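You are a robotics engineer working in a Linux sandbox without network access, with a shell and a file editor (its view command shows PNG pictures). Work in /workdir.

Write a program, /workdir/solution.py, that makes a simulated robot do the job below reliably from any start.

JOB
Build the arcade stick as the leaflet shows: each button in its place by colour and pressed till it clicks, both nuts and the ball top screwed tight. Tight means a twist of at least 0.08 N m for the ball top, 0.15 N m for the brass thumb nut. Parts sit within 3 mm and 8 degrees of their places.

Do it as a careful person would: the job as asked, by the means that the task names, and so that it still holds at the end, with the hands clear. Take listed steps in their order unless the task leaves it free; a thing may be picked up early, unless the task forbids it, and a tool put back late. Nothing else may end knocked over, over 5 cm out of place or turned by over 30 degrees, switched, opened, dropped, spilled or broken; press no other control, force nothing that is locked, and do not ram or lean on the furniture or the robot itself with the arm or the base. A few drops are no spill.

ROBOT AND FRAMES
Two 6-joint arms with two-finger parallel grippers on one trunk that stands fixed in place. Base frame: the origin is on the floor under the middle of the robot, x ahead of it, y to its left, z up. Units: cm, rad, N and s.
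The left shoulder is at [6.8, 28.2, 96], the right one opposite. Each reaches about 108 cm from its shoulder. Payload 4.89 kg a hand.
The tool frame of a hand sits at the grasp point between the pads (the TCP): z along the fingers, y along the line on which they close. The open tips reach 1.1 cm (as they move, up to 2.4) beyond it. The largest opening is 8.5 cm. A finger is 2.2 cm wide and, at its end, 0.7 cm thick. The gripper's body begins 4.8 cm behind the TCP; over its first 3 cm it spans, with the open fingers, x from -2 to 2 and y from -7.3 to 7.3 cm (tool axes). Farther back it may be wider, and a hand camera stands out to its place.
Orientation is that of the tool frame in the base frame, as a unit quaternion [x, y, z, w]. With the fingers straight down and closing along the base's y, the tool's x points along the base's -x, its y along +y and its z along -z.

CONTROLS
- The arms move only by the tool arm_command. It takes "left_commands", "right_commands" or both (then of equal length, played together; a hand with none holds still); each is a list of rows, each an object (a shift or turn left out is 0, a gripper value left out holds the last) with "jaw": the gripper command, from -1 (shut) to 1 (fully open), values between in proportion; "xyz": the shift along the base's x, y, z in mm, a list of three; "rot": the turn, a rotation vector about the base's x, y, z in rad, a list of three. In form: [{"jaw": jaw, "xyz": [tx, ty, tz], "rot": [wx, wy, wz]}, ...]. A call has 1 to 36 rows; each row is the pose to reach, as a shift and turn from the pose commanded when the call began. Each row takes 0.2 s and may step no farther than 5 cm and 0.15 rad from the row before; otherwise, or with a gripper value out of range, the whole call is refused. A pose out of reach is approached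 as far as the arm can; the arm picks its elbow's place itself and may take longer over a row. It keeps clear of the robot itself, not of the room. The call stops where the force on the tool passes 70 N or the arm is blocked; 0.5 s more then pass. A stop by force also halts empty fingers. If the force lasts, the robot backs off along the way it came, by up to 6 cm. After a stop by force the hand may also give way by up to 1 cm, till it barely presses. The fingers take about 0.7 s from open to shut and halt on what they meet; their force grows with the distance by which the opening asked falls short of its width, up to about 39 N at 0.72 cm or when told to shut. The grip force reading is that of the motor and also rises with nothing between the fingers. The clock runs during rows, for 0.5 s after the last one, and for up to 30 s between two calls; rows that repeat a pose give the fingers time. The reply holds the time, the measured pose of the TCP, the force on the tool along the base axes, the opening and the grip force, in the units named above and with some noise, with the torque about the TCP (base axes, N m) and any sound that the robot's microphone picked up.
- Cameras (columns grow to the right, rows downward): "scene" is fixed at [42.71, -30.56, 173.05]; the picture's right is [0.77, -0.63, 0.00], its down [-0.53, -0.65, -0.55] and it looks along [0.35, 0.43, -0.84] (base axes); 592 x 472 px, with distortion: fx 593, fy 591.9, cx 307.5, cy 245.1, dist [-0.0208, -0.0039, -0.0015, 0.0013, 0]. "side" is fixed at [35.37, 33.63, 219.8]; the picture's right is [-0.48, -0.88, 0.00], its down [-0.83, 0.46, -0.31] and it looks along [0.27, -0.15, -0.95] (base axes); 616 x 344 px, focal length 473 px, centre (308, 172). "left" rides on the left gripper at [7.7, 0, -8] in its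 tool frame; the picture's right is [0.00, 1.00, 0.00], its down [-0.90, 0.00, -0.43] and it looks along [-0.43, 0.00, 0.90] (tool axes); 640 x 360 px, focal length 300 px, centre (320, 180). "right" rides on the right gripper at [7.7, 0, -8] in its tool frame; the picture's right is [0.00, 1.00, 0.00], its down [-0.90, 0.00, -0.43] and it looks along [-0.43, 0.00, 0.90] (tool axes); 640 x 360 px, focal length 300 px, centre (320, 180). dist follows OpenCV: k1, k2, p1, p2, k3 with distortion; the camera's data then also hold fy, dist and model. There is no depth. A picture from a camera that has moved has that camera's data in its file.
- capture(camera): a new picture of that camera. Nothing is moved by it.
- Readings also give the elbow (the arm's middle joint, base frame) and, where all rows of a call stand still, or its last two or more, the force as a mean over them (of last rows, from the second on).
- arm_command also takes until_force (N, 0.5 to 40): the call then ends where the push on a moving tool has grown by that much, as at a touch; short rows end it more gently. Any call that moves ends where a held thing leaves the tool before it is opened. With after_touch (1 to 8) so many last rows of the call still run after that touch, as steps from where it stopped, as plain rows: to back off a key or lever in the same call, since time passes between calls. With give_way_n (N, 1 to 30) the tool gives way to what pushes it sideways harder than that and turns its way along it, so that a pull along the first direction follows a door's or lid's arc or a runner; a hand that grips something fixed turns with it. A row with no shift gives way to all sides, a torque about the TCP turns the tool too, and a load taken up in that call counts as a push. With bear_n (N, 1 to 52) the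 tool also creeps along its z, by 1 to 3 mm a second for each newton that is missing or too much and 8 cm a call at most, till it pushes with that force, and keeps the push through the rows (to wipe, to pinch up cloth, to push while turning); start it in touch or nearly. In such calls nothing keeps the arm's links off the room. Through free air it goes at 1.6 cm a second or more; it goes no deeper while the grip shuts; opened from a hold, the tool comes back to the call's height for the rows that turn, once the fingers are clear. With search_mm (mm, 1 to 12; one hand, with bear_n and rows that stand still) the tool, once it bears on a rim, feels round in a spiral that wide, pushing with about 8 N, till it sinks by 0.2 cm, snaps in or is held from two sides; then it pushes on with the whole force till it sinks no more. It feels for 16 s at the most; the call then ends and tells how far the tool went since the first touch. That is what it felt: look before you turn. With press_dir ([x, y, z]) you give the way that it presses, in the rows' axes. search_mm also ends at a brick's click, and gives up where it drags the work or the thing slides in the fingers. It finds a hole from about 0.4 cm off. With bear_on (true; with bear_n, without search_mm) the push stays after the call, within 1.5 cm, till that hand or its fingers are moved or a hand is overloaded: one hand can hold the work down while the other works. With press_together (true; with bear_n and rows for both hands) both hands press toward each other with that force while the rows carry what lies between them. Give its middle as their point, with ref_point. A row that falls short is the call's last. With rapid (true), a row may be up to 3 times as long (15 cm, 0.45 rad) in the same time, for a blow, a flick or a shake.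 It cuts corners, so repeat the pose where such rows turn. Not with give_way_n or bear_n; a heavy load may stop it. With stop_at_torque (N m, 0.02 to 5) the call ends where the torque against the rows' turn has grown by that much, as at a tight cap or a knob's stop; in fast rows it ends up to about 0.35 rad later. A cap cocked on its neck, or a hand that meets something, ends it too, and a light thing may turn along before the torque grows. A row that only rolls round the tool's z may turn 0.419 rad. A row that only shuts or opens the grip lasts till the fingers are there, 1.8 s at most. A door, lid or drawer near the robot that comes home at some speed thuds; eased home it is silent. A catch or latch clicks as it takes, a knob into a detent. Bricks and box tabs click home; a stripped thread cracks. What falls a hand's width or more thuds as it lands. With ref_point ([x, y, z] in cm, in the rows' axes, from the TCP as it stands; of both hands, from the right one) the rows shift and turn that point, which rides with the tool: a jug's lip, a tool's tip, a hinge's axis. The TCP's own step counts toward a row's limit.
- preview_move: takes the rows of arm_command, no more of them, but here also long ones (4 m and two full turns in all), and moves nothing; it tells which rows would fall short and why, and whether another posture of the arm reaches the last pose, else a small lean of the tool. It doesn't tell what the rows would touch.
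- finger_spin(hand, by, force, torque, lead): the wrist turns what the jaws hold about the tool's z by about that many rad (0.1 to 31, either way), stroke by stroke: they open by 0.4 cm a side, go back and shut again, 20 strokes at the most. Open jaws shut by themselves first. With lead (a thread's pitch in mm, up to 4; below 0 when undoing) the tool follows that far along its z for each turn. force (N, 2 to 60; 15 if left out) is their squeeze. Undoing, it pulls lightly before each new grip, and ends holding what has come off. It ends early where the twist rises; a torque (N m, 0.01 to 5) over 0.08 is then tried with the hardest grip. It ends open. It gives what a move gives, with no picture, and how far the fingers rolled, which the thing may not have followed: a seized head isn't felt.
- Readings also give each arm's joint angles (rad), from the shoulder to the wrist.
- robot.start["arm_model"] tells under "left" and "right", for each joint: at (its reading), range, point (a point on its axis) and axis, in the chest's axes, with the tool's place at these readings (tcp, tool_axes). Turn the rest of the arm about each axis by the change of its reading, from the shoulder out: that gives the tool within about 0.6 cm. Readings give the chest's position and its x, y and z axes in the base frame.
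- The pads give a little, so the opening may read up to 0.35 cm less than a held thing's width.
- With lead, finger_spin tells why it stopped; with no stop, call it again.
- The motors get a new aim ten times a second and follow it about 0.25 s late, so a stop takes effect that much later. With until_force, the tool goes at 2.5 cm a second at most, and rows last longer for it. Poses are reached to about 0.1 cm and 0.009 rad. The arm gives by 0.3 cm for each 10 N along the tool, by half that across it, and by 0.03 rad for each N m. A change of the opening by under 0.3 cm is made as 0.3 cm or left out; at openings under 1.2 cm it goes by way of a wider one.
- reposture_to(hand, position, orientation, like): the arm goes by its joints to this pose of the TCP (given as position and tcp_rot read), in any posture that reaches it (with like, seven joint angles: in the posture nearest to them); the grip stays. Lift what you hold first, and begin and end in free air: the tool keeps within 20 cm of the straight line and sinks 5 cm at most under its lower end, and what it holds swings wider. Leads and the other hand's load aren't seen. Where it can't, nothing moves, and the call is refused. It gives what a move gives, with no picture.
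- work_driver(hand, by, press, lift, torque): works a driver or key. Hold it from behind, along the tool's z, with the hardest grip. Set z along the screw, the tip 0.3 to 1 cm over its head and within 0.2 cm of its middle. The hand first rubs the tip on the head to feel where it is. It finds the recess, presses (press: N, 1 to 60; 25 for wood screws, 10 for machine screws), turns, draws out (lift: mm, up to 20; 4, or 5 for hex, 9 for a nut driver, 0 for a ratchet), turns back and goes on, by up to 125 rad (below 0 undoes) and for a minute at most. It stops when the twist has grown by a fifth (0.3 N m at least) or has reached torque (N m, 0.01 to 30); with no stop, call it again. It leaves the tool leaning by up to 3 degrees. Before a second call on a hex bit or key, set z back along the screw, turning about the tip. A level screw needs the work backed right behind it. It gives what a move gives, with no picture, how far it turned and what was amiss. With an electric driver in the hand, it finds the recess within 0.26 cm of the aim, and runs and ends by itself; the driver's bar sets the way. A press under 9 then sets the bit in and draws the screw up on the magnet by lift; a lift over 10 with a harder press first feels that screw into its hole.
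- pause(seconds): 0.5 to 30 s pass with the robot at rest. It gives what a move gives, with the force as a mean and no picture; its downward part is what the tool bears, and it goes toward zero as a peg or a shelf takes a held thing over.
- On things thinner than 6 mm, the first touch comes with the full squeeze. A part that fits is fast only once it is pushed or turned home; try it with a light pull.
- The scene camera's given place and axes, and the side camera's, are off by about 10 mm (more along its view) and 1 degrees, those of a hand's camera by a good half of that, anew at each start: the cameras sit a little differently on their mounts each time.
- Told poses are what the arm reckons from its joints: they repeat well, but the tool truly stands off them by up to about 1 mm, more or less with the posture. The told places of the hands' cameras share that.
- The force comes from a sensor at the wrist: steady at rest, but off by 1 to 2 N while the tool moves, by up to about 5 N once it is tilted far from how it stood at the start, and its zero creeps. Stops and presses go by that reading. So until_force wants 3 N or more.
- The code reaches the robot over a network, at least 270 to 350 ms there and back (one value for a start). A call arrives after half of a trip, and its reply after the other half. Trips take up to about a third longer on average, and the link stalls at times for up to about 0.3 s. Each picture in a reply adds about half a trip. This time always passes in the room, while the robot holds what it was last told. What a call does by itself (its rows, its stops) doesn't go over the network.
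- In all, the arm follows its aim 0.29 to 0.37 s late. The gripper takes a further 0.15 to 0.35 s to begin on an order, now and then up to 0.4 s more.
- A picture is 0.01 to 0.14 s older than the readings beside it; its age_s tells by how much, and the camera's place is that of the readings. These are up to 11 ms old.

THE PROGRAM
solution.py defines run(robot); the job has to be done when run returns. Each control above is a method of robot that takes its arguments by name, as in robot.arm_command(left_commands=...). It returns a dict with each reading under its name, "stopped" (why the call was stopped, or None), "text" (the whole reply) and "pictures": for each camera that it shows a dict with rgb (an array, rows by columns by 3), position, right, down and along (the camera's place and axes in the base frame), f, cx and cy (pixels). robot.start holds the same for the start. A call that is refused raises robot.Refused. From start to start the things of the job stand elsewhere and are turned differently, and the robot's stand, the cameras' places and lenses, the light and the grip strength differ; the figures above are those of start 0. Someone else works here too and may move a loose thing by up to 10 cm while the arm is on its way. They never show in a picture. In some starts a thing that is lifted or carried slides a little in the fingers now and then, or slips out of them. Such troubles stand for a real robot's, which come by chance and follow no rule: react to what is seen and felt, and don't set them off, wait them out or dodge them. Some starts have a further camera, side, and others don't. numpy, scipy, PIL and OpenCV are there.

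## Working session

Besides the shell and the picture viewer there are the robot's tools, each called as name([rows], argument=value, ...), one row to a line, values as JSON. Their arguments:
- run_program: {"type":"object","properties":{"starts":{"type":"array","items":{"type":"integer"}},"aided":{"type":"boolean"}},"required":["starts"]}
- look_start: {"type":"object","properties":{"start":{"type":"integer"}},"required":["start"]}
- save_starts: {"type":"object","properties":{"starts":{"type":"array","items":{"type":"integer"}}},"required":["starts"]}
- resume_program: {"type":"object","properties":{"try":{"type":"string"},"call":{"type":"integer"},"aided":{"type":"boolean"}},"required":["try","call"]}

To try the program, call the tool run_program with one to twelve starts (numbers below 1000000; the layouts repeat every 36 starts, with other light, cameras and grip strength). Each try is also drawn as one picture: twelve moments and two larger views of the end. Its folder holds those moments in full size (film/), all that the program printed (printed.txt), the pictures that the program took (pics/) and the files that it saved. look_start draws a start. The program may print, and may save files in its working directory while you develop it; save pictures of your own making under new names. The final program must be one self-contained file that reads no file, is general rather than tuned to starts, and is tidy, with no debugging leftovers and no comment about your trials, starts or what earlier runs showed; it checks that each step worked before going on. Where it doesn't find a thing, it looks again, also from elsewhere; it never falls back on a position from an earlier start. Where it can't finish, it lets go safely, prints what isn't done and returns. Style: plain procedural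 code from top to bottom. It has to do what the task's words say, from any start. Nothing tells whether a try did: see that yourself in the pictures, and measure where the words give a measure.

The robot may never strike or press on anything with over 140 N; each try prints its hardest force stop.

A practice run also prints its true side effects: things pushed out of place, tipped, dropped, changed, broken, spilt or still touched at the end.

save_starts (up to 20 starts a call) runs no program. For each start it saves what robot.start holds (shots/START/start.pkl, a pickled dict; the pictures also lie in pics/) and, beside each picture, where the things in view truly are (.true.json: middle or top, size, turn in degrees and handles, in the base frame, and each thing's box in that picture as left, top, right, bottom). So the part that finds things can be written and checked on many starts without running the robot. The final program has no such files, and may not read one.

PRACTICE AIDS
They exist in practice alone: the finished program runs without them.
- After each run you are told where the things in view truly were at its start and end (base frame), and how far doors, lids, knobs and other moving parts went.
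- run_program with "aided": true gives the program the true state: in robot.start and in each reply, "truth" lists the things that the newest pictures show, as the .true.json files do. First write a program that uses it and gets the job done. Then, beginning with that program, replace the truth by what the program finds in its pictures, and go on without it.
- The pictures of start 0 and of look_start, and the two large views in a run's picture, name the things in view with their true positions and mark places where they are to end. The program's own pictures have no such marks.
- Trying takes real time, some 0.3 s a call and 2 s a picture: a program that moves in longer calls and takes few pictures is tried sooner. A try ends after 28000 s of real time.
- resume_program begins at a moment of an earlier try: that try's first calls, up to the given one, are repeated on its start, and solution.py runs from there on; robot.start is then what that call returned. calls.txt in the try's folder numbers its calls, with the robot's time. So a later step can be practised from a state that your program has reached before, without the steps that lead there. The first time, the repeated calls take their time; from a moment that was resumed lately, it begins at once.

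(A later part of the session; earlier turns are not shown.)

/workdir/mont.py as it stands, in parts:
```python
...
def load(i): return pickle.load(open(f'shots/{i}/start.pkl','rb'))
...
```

View /workdir/v/m0.png

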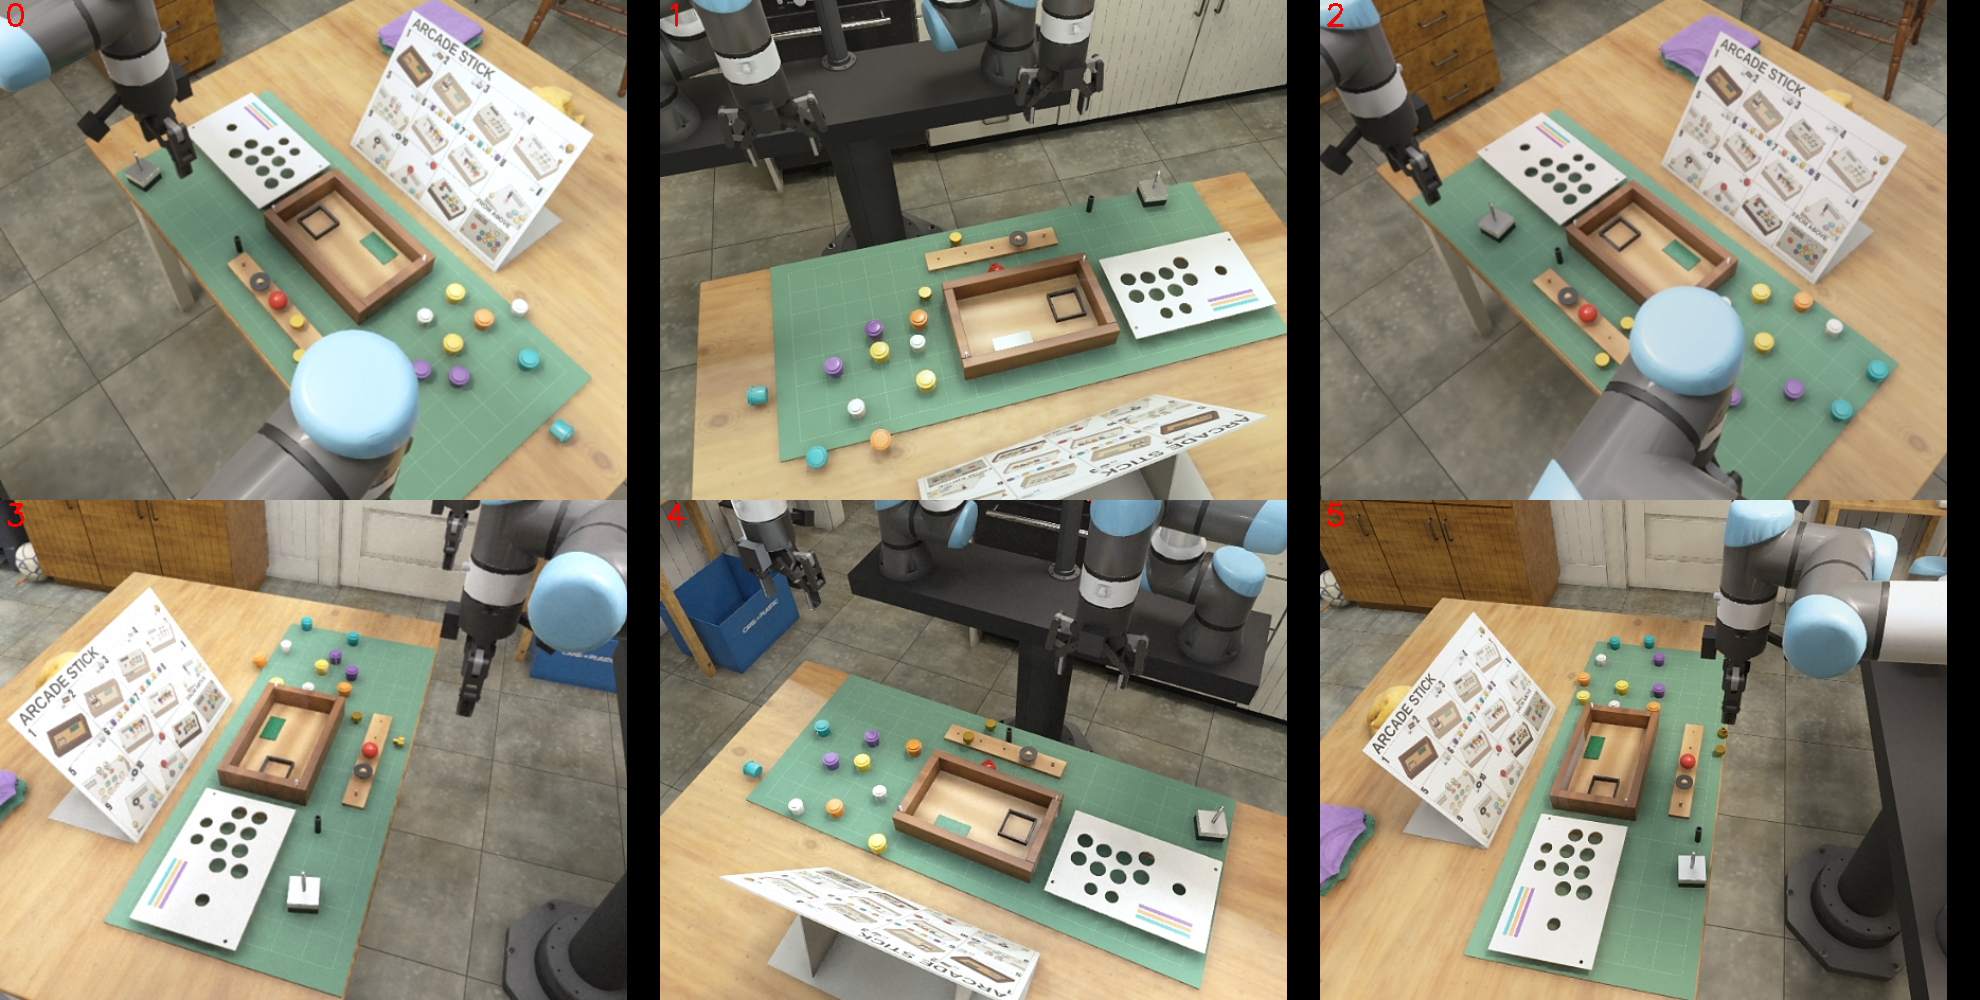

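View /workdir/v/m1.png

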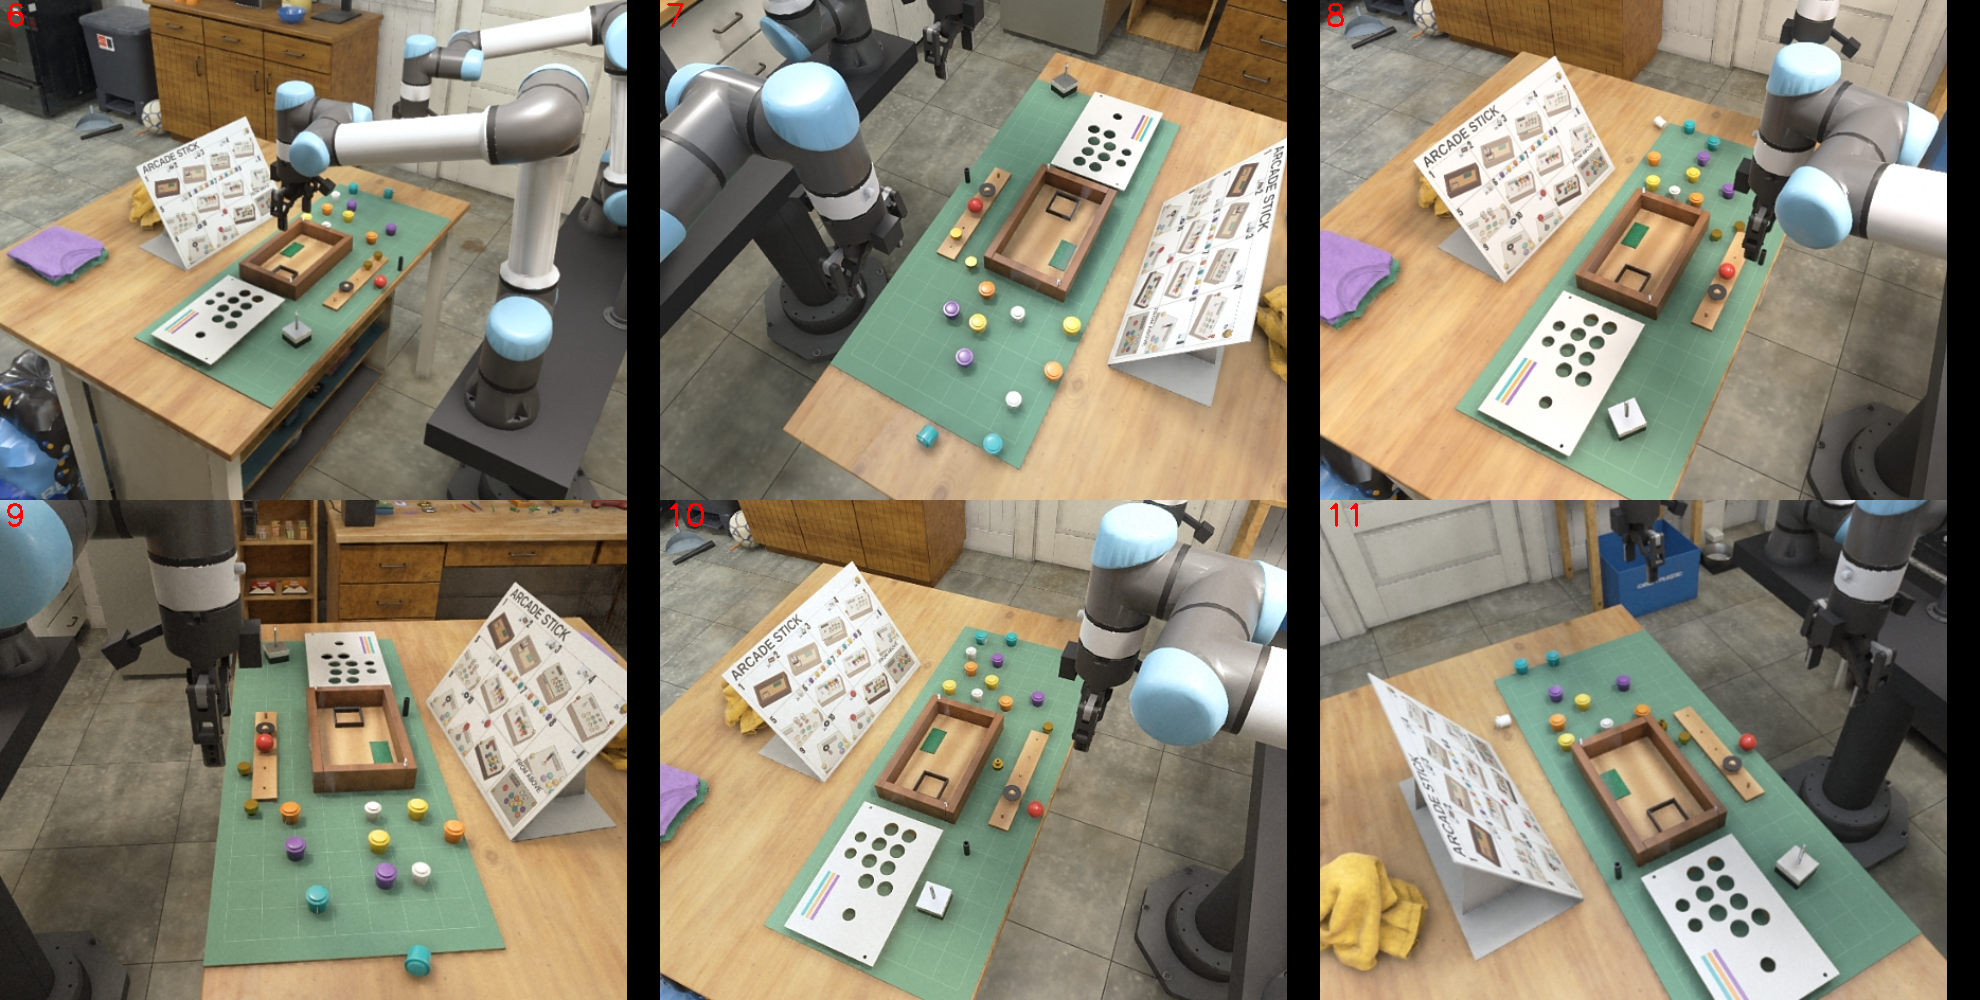

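```bash
cd /workdir; cat > tr.py <<'EOF'
import json, glob
def truth(i):
    T={}
    for f in sorted(glob.glob(f'shots/{i}/pics/*.true.json')):
        for t in json.load(open(f))['things']:
            T[(t['name'],tuple(t['centre']))]=t
    return list(T.values())
if __name__=='__main__':
    for i in range(36):
        T=truth(i)
        s=f'{i}: '
        for t in sorted(T,key=lambda t:t['name']):
            if 'arcade button' in t['name'] and t['tilt']==0: continue
            n=t['name'].split()
            s+=f"{n[0][0] if n[0]=='small' else ''}{n[-1]} {t['centre'][0]:.0f},{t['centre'][1]:.0f},{t['centre'][2]:.1f}"+(f" y{t['yaw']:.0f}" if n[-1] in('case','panel','unit') else '')+(f" T{t['tilt']}" if t['tilt'] else '')+' | '
        b=[t['centre'] for t in T if 'arcade button' in t['name']]
        print(s, len(b), 'x',min(c[0] for c in b),max(c[0] for c in b),'y',min(c[1] for c in b),max(c[1] for c in b))
EOF
python3 tr.py
```

```text
0: button 90,-29,76.6 T84 | case 86,20,78.9 y-90 | top 69,18,78.3 | panel 87,51,78.0 y-90 | washer 69,24,77.9 | unit 66,60,79.8 y-164 | sleeve 71,33,77.7 |  10 x 76.5 100.9 y -28.8 0.5
1: button 93,-15,76.8 T17 | button 79,-24,76.6 T84 | button 92,-4,76.9 T20 | case 76,25,78.9 y-90 | top 66,22,77.3 T146 | panel 77,56,78.0 y-90 | washer 59,28,77.9 | unit 54,60,79.8 y-6 | sleeve 54,46,77.7 |  10 x 72.1 92.6 y -23.9 5.6
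2: case 86,20,78.9 y-90 | top 69,18,78.3 | panel 87,51,78.0 y-90 | washer 69,24,77.9 | unit 70,46,79.8 y-78 | sleeve 74,32,77.7 |  10 x 75.3 98.4 y -24.1 2.7
3: button 103,-21,76.8 T16 | case 86,5,78.9 y-90 | top 69,3,78.3 | panel 87,36,78.0 y-90 | washer 69,8,77.9 | unit 72,38,79.8 y-167 | sleeve 74,24,77.7 |  10 x 79.4 102.7 y -39.6 -12.4
4: button 80,-39,76.6 T84 | case 71,10,78.9 y-90 | top 60,7,77.3 T152 | panel 72,41,78.0 y-90 | washer 54,14,77.9 | unit 56,52,79.8 y-73 | sleeve 51,8,77.7 |  10 x 61.8 84.9 y -38.8 -5.0
5: case 76,12,78.9 y-90 | top 59,10,78.3 | panel 77,43,78.0 y-90 | washer 59,16,77.9 | unit 55,36,79.8 y-171 | sleeve 54,28,77.7 |  10 x 69.4 89.7 y -33.5 -5.3
6: button 69,-27,76.8 T16 | case 71,20,78.9 y-90 | top 48,16,77.3 | panel 72,51,78.0 y-90 | washer 54,24,77.9 | unit 54,45,79.8 y75 | sleeve 47,7,77.7 |  10 x 57.9 81.4 y -27.3 1.6
7: button 75,-34,76.6 T84 | case 76,15,78.9 y-90 | top 59,13,78.3 | panel 77,46,78.0 y-90 | washer 59,18,77.9 | unit 60,60,79.8 y156 | sleeve 53,20,77.7 |  10 x 66.9 89.5 y -33.8 -3.5
8: case 76,10,78.9 y-90 | top 59,8,78.3 | panel 77,41,78.0 y-90 | washer 59,14,77.9 | unit 63,45,79.8 y-130 | sleeve 54,1,77.7 | sbutton 93,-34,76.3 T84 |  10 x 67.2 93.3 y -34.6 -9.5
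9: button 84,-36,76.6 T84 | case 81,12,78.9 y-90 | top 64,10,78.3 | panel 82,43,78.0 y-90 | washer 64,15,77.9 | unit 66,48,79.8 y107 | sleeve 93,22,77.7 |  10 x 68.1 93.9 y -35.8 -8.1
10: case 81,15,78.9 y-90 | top 58,20,77.3 | panel 82,46,78.0 y-90 | washer 64,18,77.9 | unit 69,45,79.8 y-88 | sleeve 68,34,77.7 |  10 x 67.7 89.4 y -28.3 -5.5
11: case 81,10,78.9 y-90 | top 58,10,77.3 | panel 82,41,78.0 y-90 | washer 64,14,77.9 | unit 67,38,79.8 y12 | sleeve 94,24,77.7 | sbutton 99,-21,76.3 T84 |  10 x 71.3 99.0 y -35.5 -8.0
12: case 71,15,78.9 y-90 | top 49,13,77.3 | panel 72,46,78.0 y-90 | washer 54,18,77.9 | unit 51,41,79.8 y116 | sleeve 50,-2,77.7 |  10 x 62.5 84.8 y -30.2 -3.3
13: button 85,-34,76.6 T84 | case 81,15,78.9 y-90 | top 59,12,77.3 | panel 82,46,78.0 y-90 | washer 64,18,77.9 | unit 59,42,79.8 y156 | sleeve 67,30,77.7 |  10 x 73.0 95.9 y -33.6 -2.5
14: button 83,-42,76.8 T16 | case 71,5,78.9 y-90 | top 54,3,78.3 | panel 72,36,78.0 y-90 | washer 54,8,77.9 | unit 59,36,79.8 y25 | sleeve 47,-14,77.7 |  10 x 62.7 83.3 y -42.3 -13.0
15: button 88,-34,76.6 T84 | case 86,15,78.9 y-90 | top 69,13,78.3 | panel 87,46,78.0 y-90 | washer 69,18,77.9 | unit 72,45,79.8 y-78 | sleeve 65,25,77.7 |  10 x 70.6 98.4 y -33.8 -2.7
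16: case 81,15,78.9 y-90 | top 68,4,77.3 | panel 82,46,78.0 y-90 | washer 64,18,77.9 | unit 61,56,79.8 y137 | sleeve 68,21,77.7 |  10 x 71.2 94.9 y -30.3 -4.0
17: button 93,-15,76.8 T18 | case 76,10,78.9 y-90 | top 53,8,77.3 | panel 77,41,78.0 y-90 | washer 59,14,77.9 | unit 63,38,79.8 y-144 | sleeve 63,20,77.7 |  10 x 69.4 92.6 y -31.5 -9.1
18: button 86,-22,76.9 T20 | case 81,26,78.9 y89 | top 63,20,78.3 | panel 82,56,78.0 y-90 | washer 64,28,77.9 | unit 60,51,79.8 y-138 | sleeve 94,34,77.7 |  10 x 67.1 92.8 y -22.0 4.6
19: case 81,26,78.9 y-90 | top 58,28,77.3 | panel 83,56,78.0 y-90 | washer 64,29,77.9 | unit 69,48,79.8 y166 | sleeve 59,10,77.7 |  10 x 71.8 94.3 y -18.6 6.8
20: button 103,-5,76.8 T18 | case 86,20,78.9 y-90 | top 69,18,78.3 | panel 87,51,78.0 y-90 | washer 69,24,77.9 | unit 68,43,79.8 y-95 | sleeve 63,40,77.7 |  10 x 79.4 102.6 y -22.6 -0.5
21: button 84,-42,76.8 T18 | case 71,5,78.9 y-90 | top 48,4,77.3 | panel 72,36,78.0 y-90 | washer 54,8,77.9 | unit 58,45,79.8 y73 | sleeve 60,9,77.7 |  10 x 64.2 86.3 y -42.2 -15.5
22: button 82,-42,76.8 T16 | case 79,4,78.9 y83 | top 64,3,78.3 | panel 82,36,78.0 y-90 | washer 64,8,77.9 | unit 62,38,79.8 y5 | sleeve 60,4,77.7 |  10 x 74.4 95.2 y -42.3 -14.4
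23: case 71,20,78.9 y-90 | top 48,14,77.3 | panel 72,51,78.0 y-90 | washer 54,24,77.9 | unit 51,46,79.8 y-56 | sleeve 59,16,77.7 |  10 x 58.2 83.6 y -24.7 2.9
24: button 75,-38,76.6 T84 | case 77,11,78.9 y-90 | top 58,6,78.3 | panel 78,42,78.0 y-90 | washer 59,15,77.9 | unit 56,51,79.8 y-35 | sleeve 52,23,77.7 |  10 x 69.6 91.5 y -37.7 -8.0
25: button 80,-42,76.8 T17 | case 81,5,78.9 y-90 | top 70,3,77.3 T152 | panel 82,36,78.0 y-90 | washer 64,8,77.9 | unit 68,40,79.8 y-124 | sleeve 59,3,76.2 T90 |  10 x 70.7 94.5 y -42.2 -13.9
26: case 81,21,78.9 y-90 | top 64,19,78.3 | panel 82,52,78.0 y-90 | washer 64,24,77.9 | unit 65,48,79.8 y116 | sleeve 95,23,77.7 | sbutton 99,-13,76.3 T84 |  10 x 71.2 99.1 y -26.7 0.9
27: case 76,20,78.9 y-90 | top 59,18,78.3 | panel 77,51,78.0 y-90 | washer 59,24,77.9 | unit 63,60,79.8 y-2 | sleeve 52,35,77.7 |  10 x 67.4 88.4 y -25.2 2.2
28: button 89,-25,76.6 T84 | case 71,20,78.9 y-90 | top 48,19,77.3 | panel 72,51,78.0 y-90 | washer 54,24,77.9 | unit 53,47,79.8 y139 | sleeve 57,27,77.7 |  10 x 62.9 89.1 y -24.9 1.0
29: case 76,15,78.9 y-90 | top 61,10,78.3 | panel 77,46,78.0 y-90 | washer 59,18,77.9 | unit 60,43,79.8 y152 | sleeve 65,-5,77.7 |  10 x 66.2 90.1 y -28.8 -4.3
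30: button 80,-27,76.8 T16 | case 81,20,78.9 y-90 | top 68,12,77.3 | panel 82,51,78.0 y-90 | washer 64,24,77.9 | unit 62,50,79.8 y-83 | sleeve 58,34,77.7 |  10 x 69.1 95.2 y -27.3 -0.5
31: case 81,20,78.9 y-90 | top 58,16,77.3 | panel 82,51,78.0 y-90 | washer 64,24,77.9 | unit 60,55,79.8 y85 | sleeve 58,40,77.7 |  10 x 65.6 89.5 y -22.4 2.1
32: button 84,-39,76.6 T84 | case 81,10,78.9 y-90 | top 71,6,77.2 T117 | panel 82,41,78.0 y-90 | washer 64,14,77.9 | unit 65,36,79.8 y-67 | sleeve 64,27,77.7 |  10 x 68.5 92.6 y -38.8 -7.0
33: button 94,-37,76.8 T17 | button 99,-20,76.6 T84 | case 81,10,78.9 y-90 | top 59,6,77.3 | panel 82,41,78.0 y-90 | washer 64,14,77.9 | unit 64,55,79.8 y-156 | sleeve 63,-3,78.7 |  10 x 72.7 99.2 y -37.3 -9.4
34: case 81,25,78.9 y-90 | top 64,23,78.3 | panel 82,56,78.0 y-90 | washer 64,28,77.9 | unit 64,48,79.8 y-45 | sleeve 63,7,77.7 |  10 x 69.1 95.9 y -14.7 7.3
35: button 79,-32,76.8 T17 | case 71,15,78.9 y-90 | top 57,13,77.3 | panel 72,46,78.0 y-90 | washer 54,18,77.9 | unit 51,36,79.8 y25 | sleeve 58,7,77.7 |  10 x 64.4 84.0 y -32.3 -5.5
```

View /workdir/v/m3.png

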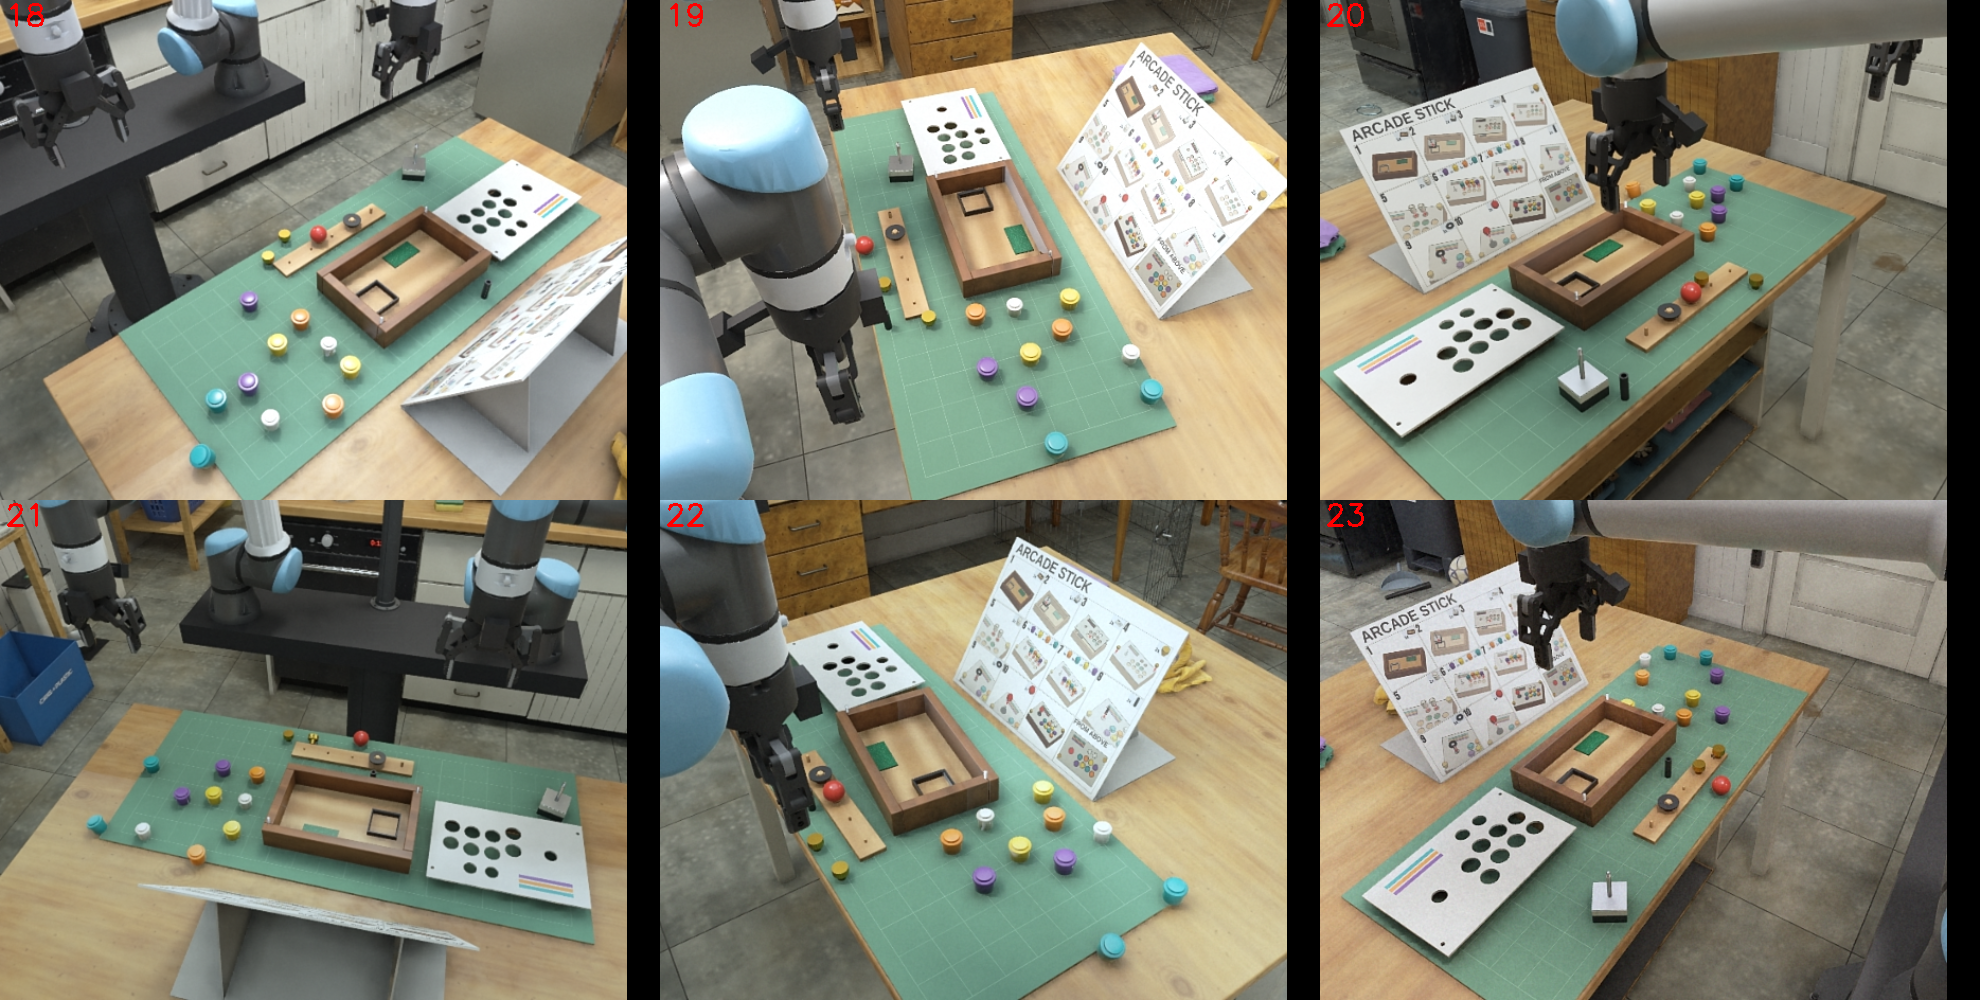

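look_start(start=22)

```text
time: 0.0
left_position: [60.77, 15.19, 110.74]
left_tcp_rot: [0.0, 1.0, 0.0, 0.0]
left_ft_force: [0.0, 0.0, 0.0]
left_ft_torque: [0.0, 0.0, 0.0]
left_gripper_width: 8.52
left_grasp_force: 0.1
left_joint angles: [0.234, 0.246, 0.0, 1.384, 1.628, 1.571, 0.232]
left_elbow: [15.9, 38.9, 137.2]
right_position: [50.64, -24.01, 106.54]
right_tcp_rot: [0.0, 1.0, 0.0, -0.001]
right_ft_force: [0.0, 0.0, 0.0]
right_ft_torque: [0.0, 0.0, 0.0]
right_gripper_width: 8.52
right_grasp_force: 0.0
right_joint angles: [0.101, -0.051, 0.0, 1.819, 1.766, 1.571, 0.101]
right_elbow: [3.8, -41.52, 138.39]
chest position: [0.0, -0.01, 96.02]
chest axes: [[1.0, -0.0002, 0.0], [0.0002, 1.0, 0.0], [0.0, 0.0, 1.0]]
pictures: runs/003_start22/pics/000_scene.png, runs/003_start22/pics/000_right.png, runs/003_start22/pics/000_left.png, runs/003_start22/pics/000_side.png
```

```bash
cd /workdir; cat > base.py <<'EOF'
import numpy as np, cv2, pickle
from scipy.spatial.transform import Rotation as Rot
S={}
def pose(h):
    r=S['r']; return np.array(r[h+'_position'],float), Rot.from_quat(r[h+'_tcp_rot'])
def down(yaw=0.0,pitch=0.0):
    return Rot.from_euler('z',yaw,degrees=True)*Rot.from_euler('y',-pitch,degrees=True)*Rot.from_quat([0,1,0,0])
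def go(h,p,R=None,jaw=None,step=4.0,**kw):
    robot=S['robot']
    p0,R0=S['cmd'][h]
    if R is None: R=R0
    p=np.array(p,float); d=p-p0; w=(R*R0.inv()).as_rotvec()
    n=max(1,int(np.ceil(max(np.linalg.norm(d)/step,np.linalg.norm(w)/0.13))))
    rows=[{'xyz':list(d*10*(i+1)/n),'rot':list(w*(i+1)/n)} for i in range(n)]
    if jaw is not None:
        for r in rows: r['jaw']=jaw
    r=robot.arm_command(**{h+'_commands':rows},**kw)
    S['r']=r; S['cmd'][h]=(p,R)
    if r['stopped']: S['cmd'][h]=pose(h)
    print(h,np.round(p,2),'->',r[h+'_position'],r['stopped'],r[h+'_ft_force'],r['time'],list(r['pictures']))
    return r
def init(robot):
    S['robot']=robot; S['r']=robot.start; S['cmd']={h:pose(h) for h in('left','right')}
def snap(h,name):
    r=S['robot'].capture(camera=h); pic=r['pictures'][h]
    pickle.dump(pic,open(name+'.pkl','wb')); cv2.imwrite(name+'.png',pic['rgb'][:,:,::-1]); return pic
EOF
cat base.py > solution.py; cat >> solution.py <<'EOF'
def run(robot):
    init(robot)
    r=go('left',[80,20,105],down(0,20)); print(r['text'])
    snap('left','a0')
    go('left',[98,20,100],down(0,30)); snap('left','a1')
    for i,(y,x,z) in enumerate([(33,108,101),(20,108,101),(8,108,101),(33,103,91),(20,103,91),(8,103,91)]):
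        go('left',[x-2,y,z],down(0,30)); snap('left',f'b{i}')
    go('left',[86,20,100],down(0,0)); snap('left','c0')
    go('left',[86,20,90],down(0,0)); snap('left','c1')
    go('left',[86,51,95],down(0,0)); snap('left','c2')
    go('left',[66,60,90],down(0,0)); snap('left','c3')
    go('left',[69,18,85],down(0,0)); snap('left','c4')
    go('left',[66,8,85],down(0,0)); snap('left','c5')
    go('left',[62,45,105],down(0,0))
    go('right',[87,-7,88],down(0,0)); snap('right','c6')
    go('right',[89,-28,83],down(0,0)); r=snap('right','c7')
    print(robot.capture(camera='scene')['text'])
EOF
```

```text
(no output)
```

run_program(starts=[0], aided=true)

```text
start 0: the program ran to its end; ended at 47 s after 34 calls; force stops 0; side effects: none; picture: runs/004_start0/film.png
truly, at the start (base frame, cm): arcade stick case middle [86.4, 20.0, 78.9], turned -90.0 degrees; lever unit middle [65.6, 60.1, 79.8], turned -164.0 degrees; button panel middle [87.4, 51.0, 78.0], turned -90.0 degrees; shaft sleeve middle [70.6, 32.9, 77.7], turned 31.0 degrees; dust washer middle [68.9, 23.5, 77.9], turned -90.0 degrees; arcade button middle [94.5, -17.3, 77.1], turned -135.0 degrees; arcade button middle [76.5, 0.5, 77.1], turned 100.0 degrees; arcade button middle [94.4, -0.5, 77.1], turned -90.0 degrees; arcade button middle [83.4, -12.1, 77.1], turned -88.0 degrees; arcade button middle [79.4, -7.3, 77.1], turned -90.0 degrees; arcade button middle [86.9, -7.3, 77.1], turned -90.0 degrees; arcade button middle [89.7, -28.8, 76.6], turned 17.0 degrees; arcade button middle [94.4, -7.3, 77.1], turned -90.0 degrees; small arcade button middle [100.9, -9.7, 77.1], turned 14.0 degrees; small arcade button middle [86.9, -0.5, 77.1], turned -90.0 degrees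; ball top middle [68.9, 18.0, 78.3], turned -90.0 degrees
truly, at the end (base frame, cm): arcade stick case middle [86.4, 20.0, 78.9], turned -90.0 degrees; lever unit middle [65.6, 60.1, 79.8], turned -164.0 degrees; button panel middle [87.4, 51.0, 78.0], turned -90.0 degrees; shaft sleeve middle [70.6, 32.9, 77.7], turned 31.0 degrees; dust washer middle [68.9, 23.5, 77.9], turned -90.0 degrees; arcade button middle [94.5, -17.3, 77.1], turned -135.0 degrees; arcade button middle [76.5, 0.5, 77.1], turned 100.0 degrees; arcade button middle [94.4, -0.5, 77.1], turned -90.0 degrees; arcade button middle [83.4, -12.1, 77.1], turned -88.0 degrees; arcade button middle [79.4, -7.3, 77.1], turned -90.0 degrees; arcade button middle [86.9, -7.3, 77.1], turned -90.0 degrees; arcade button middle [89.7, -28.8, 76.6], turned 17.0 degrees; arcade button middle [94.4, -7.3, 77.1], turned -90.0 degrees; small arcade button middle [100.9, -9.7, 77.1], turned 14.0 degrees; small arcade button middle [86.9, -0.5, 77.1], turned -90.0 degrees; ball top middle [68.9, 18.0, 78.3], turned -90.0 degrees
left [ 80.  20. 105.] -> [79.96, 19.96, 104.98] None [0.8, 0.1, -0.6] 2.1 []
time: 2.1
left_position: [79.96, 19.96, 104.98]
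left_tcp_rot: [0.0, 0.985, 0.003, 0.173]
left_ft_force: [0.8, 0.1, -0.6]
left_ft_torque: [-0.02, 0.07, -0.01]
left_gripper_width: 8.5
left_grasp_force: 0.0
left_joint angles: [0.131, 0.503, 0.0, 1.297, 2.142, 1.62, 0.124]
left_elbow: [26.17, 38.6, 133.28]
right_position: [52.11, -20.93, 110.99]
right_tcp_rot: [0.001, 1.0, 0.0, 0.0]
right_ft_force: [-0.2, 0.8, -0.9]
right_ft_torque: [-0.11, -0.05, 0.01]
right_gripper_width: 8.5
right_grasp_force: 0.0
right_joint angles: [0.161, -0.005, 0.0, 1.66, 1.656, 1.571, 0.164]
right_elbow: [5.69, -41.29, 138.5]
left joints allow a turn about the tool's z of: [3.142, -2.793]
chest position: [0.03, -0.0, 95.99]
chest axes: [[1.0, -0.0001, 0.0], [0.0001, 1.0, 0.0], [0.0, 0.0, 1.0]]
left [ 98.  20. 100.] -> [97.99, 20.02, 99.93] None [1.3, -0.5, -1.3] 4.7 []
left [106.  33. 101.] -> [105.99, 32.97, 101.06] None [1.4, -0.1, -1.4] 7.2 []
left [106.  20. 101.] -> [105.86, 28.69, 100.97] None [1.1, 0.9, -1.1] 9.2 []
left [106.   8. 101.] -> [105.62, 26.71, 100.88] None [1.2, 0.0, -1.2] 11.0 []
left [101.  33.  91.] -> [100.6, 51.76, 90.99] None [1.1, 0.2, -1.0] 14.1 []
left [101.  20.  91.] -> [100.63, 38.75, 90.94] None [1.3, 0.4, -0.9] 16.5 []
left [101.   8.  91.] -> [100.67, 26.73, 90.88] None [1.7, 0.0, -0.8] 18.8 []
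left [ 86.  20. 100.] -> [85.6, 38.78, 99.91] None [0.5, -0.1, 0.0] 21.5 []
left [86. 20. 90.] -> [85.65, 38.79, 89.9] None [0.0, 0.6, 0.5] 23.7 []
left [86. 51. 95.] -> [85.63, 69.75, 94.91] None [-0.5, 0.5, 0.3] 26.8 []
left [66. 60. 90.] -> [65.63, 78.75, 89.93] None [0.2, 0.6, 0.5] 29.5 []
left [69. 18. 85.] -> [68.67, 36.73, 84.85] None [-0.2, 0.8, 0.1] 33.3 []
left [66.  8. 85.] -> [65.56, 26.71, 84.87] None [-0.1, 0.6, 0.1] 35.5 []
left [ 62.  45. 105.] -> [61.57, 63.74, 104.91] None [0.3, 0.1, -0.1] 39.2 []
right [87. -7. 88.] -> [86.95, -7.0, 87.97] None [0.0, 0.2, -0.4] 42.8 []
right [ 89. -28.  83.] -> [89.0, -28.0, 83.0] None [0.0, -0.5, -0.6] 45.6 []
taken
```

```bash
cd /workdir; ls runs/004_start0 runs/004_start0/*/; cat runs/004_start0/calls.txt | cut -c1-200 | head -20; cat > grid.py <<'EOF'
import sys, cv2, numpy as np
def grid(files, cols, out, k=1.0, rot=False):
    ims=[cv2.imread(f) for f in files]
    H=max(i.shape[0] for i in ims); W=max(i.shape[1] for i in ims)
    o=[]
    for f,i in zip(files,ims):
        if rot: i=i[::-1,::-1]
        c=np.zeros((H,W,3),np.uint8); c[:i.shape[0],:i.shape[1]]=i
        if k!=1: c=cv2.resize(c,None,fx=k,fy=k,interpolation=cv2.INTER_CUBIC)
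        cv2.putText(c,f.split('/')[-1][:-4],(5,20),0,0.6,(0,0,255),2); o.append(c)
    while len(o)%cols: o.append(np.zeros_like(o[0]))
    cv2.imwrite(out,np.vstack([np.hstack(o[i:i+cols]) for i in range(0,len(o),cols)]))
if __name__=='__main__':
    grid(sys.argv[5:],int(sys.argv[2]),sys.argv[1],float(sys.argv[3]),sys.argv[4]=='r')
EOF
cd runs/004_start0; python3 ../../grid.py ../../v/g.png 3 1 r a0.png a1.png b0.png b2.png b4.png b5.png c0.png c1.png c4.png c5.png c6.png c7.png
```

```text
runs/004_start0:
a0.pkl
a0.png
a1.pkl
a1.png
b0.pkl
b0.png
b1.pkl
b1.png
b2.pkl
b2.png
b3.pkl
b3.png
b4.pkl
b4.png
b5.pkl
b5.png
c0.pkl
c0.png
c1.pkl
c1.png
c2.pkl
c2.png
c3.pkl
c3.png
c4.pkl
c4.png
c5.pkl
c5.png
c6.pkl
c6.png
c7.pkl
c7.png
calls.txt
film
film.png
pics
printed.txt
solution.py

runs/004_start0/film/:
00_0s.png
01_5s.png
02_11s.png
03_16s.png
04_22s.png
05_27s.png
06_27s.png
07_33s.png
08_39s.png
09_46s.png
10_47s.png
11_47s.png

runs/004_start0/pics/:
000_left.json
000_left.png
000_right.json
000_right.png
000_scene.json
000_scene.png
000_side.json
000_side.png
002_left.json
002_left.png
004_left.json
004_left.png
007_left.json
007_left.png
009_left.json
009_left.png
012_left.json
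012_left.png
014_left.json
014_left.png
017_left.json
017_left.png
019_left.json
019_left.png
022_left.json
022_left.png
024_left.json
024_left.png
027_left.json
027_left.png
029_left.json
029_left.png
032_left.json
032_left.png
034_left.json
034_left.png
038_right.json
038_right.png
041_right.json
041_right.png
042_scene.json
042_scene.png
1 2.1 s arm_command
2 2.5 s capture
3 4.7 s arm_command
4 5.1 s capture
5 7.2 s arm_command
6 7.6 s capture
7 9.2 s arm_command
8 9.6 s capture
9 11.0 s arm_command
10 11.4 s capture
11 14.1 s arm_command
12 14.5 s capture
13 16.5 s arm_command
14 16.8 s capture
15 18.8 s arm_command
16 19.2 s capture
17 21.5 s arm_command
18 21.9 s capture
19 23.7 s arm_command
20 24.0 s capture
```

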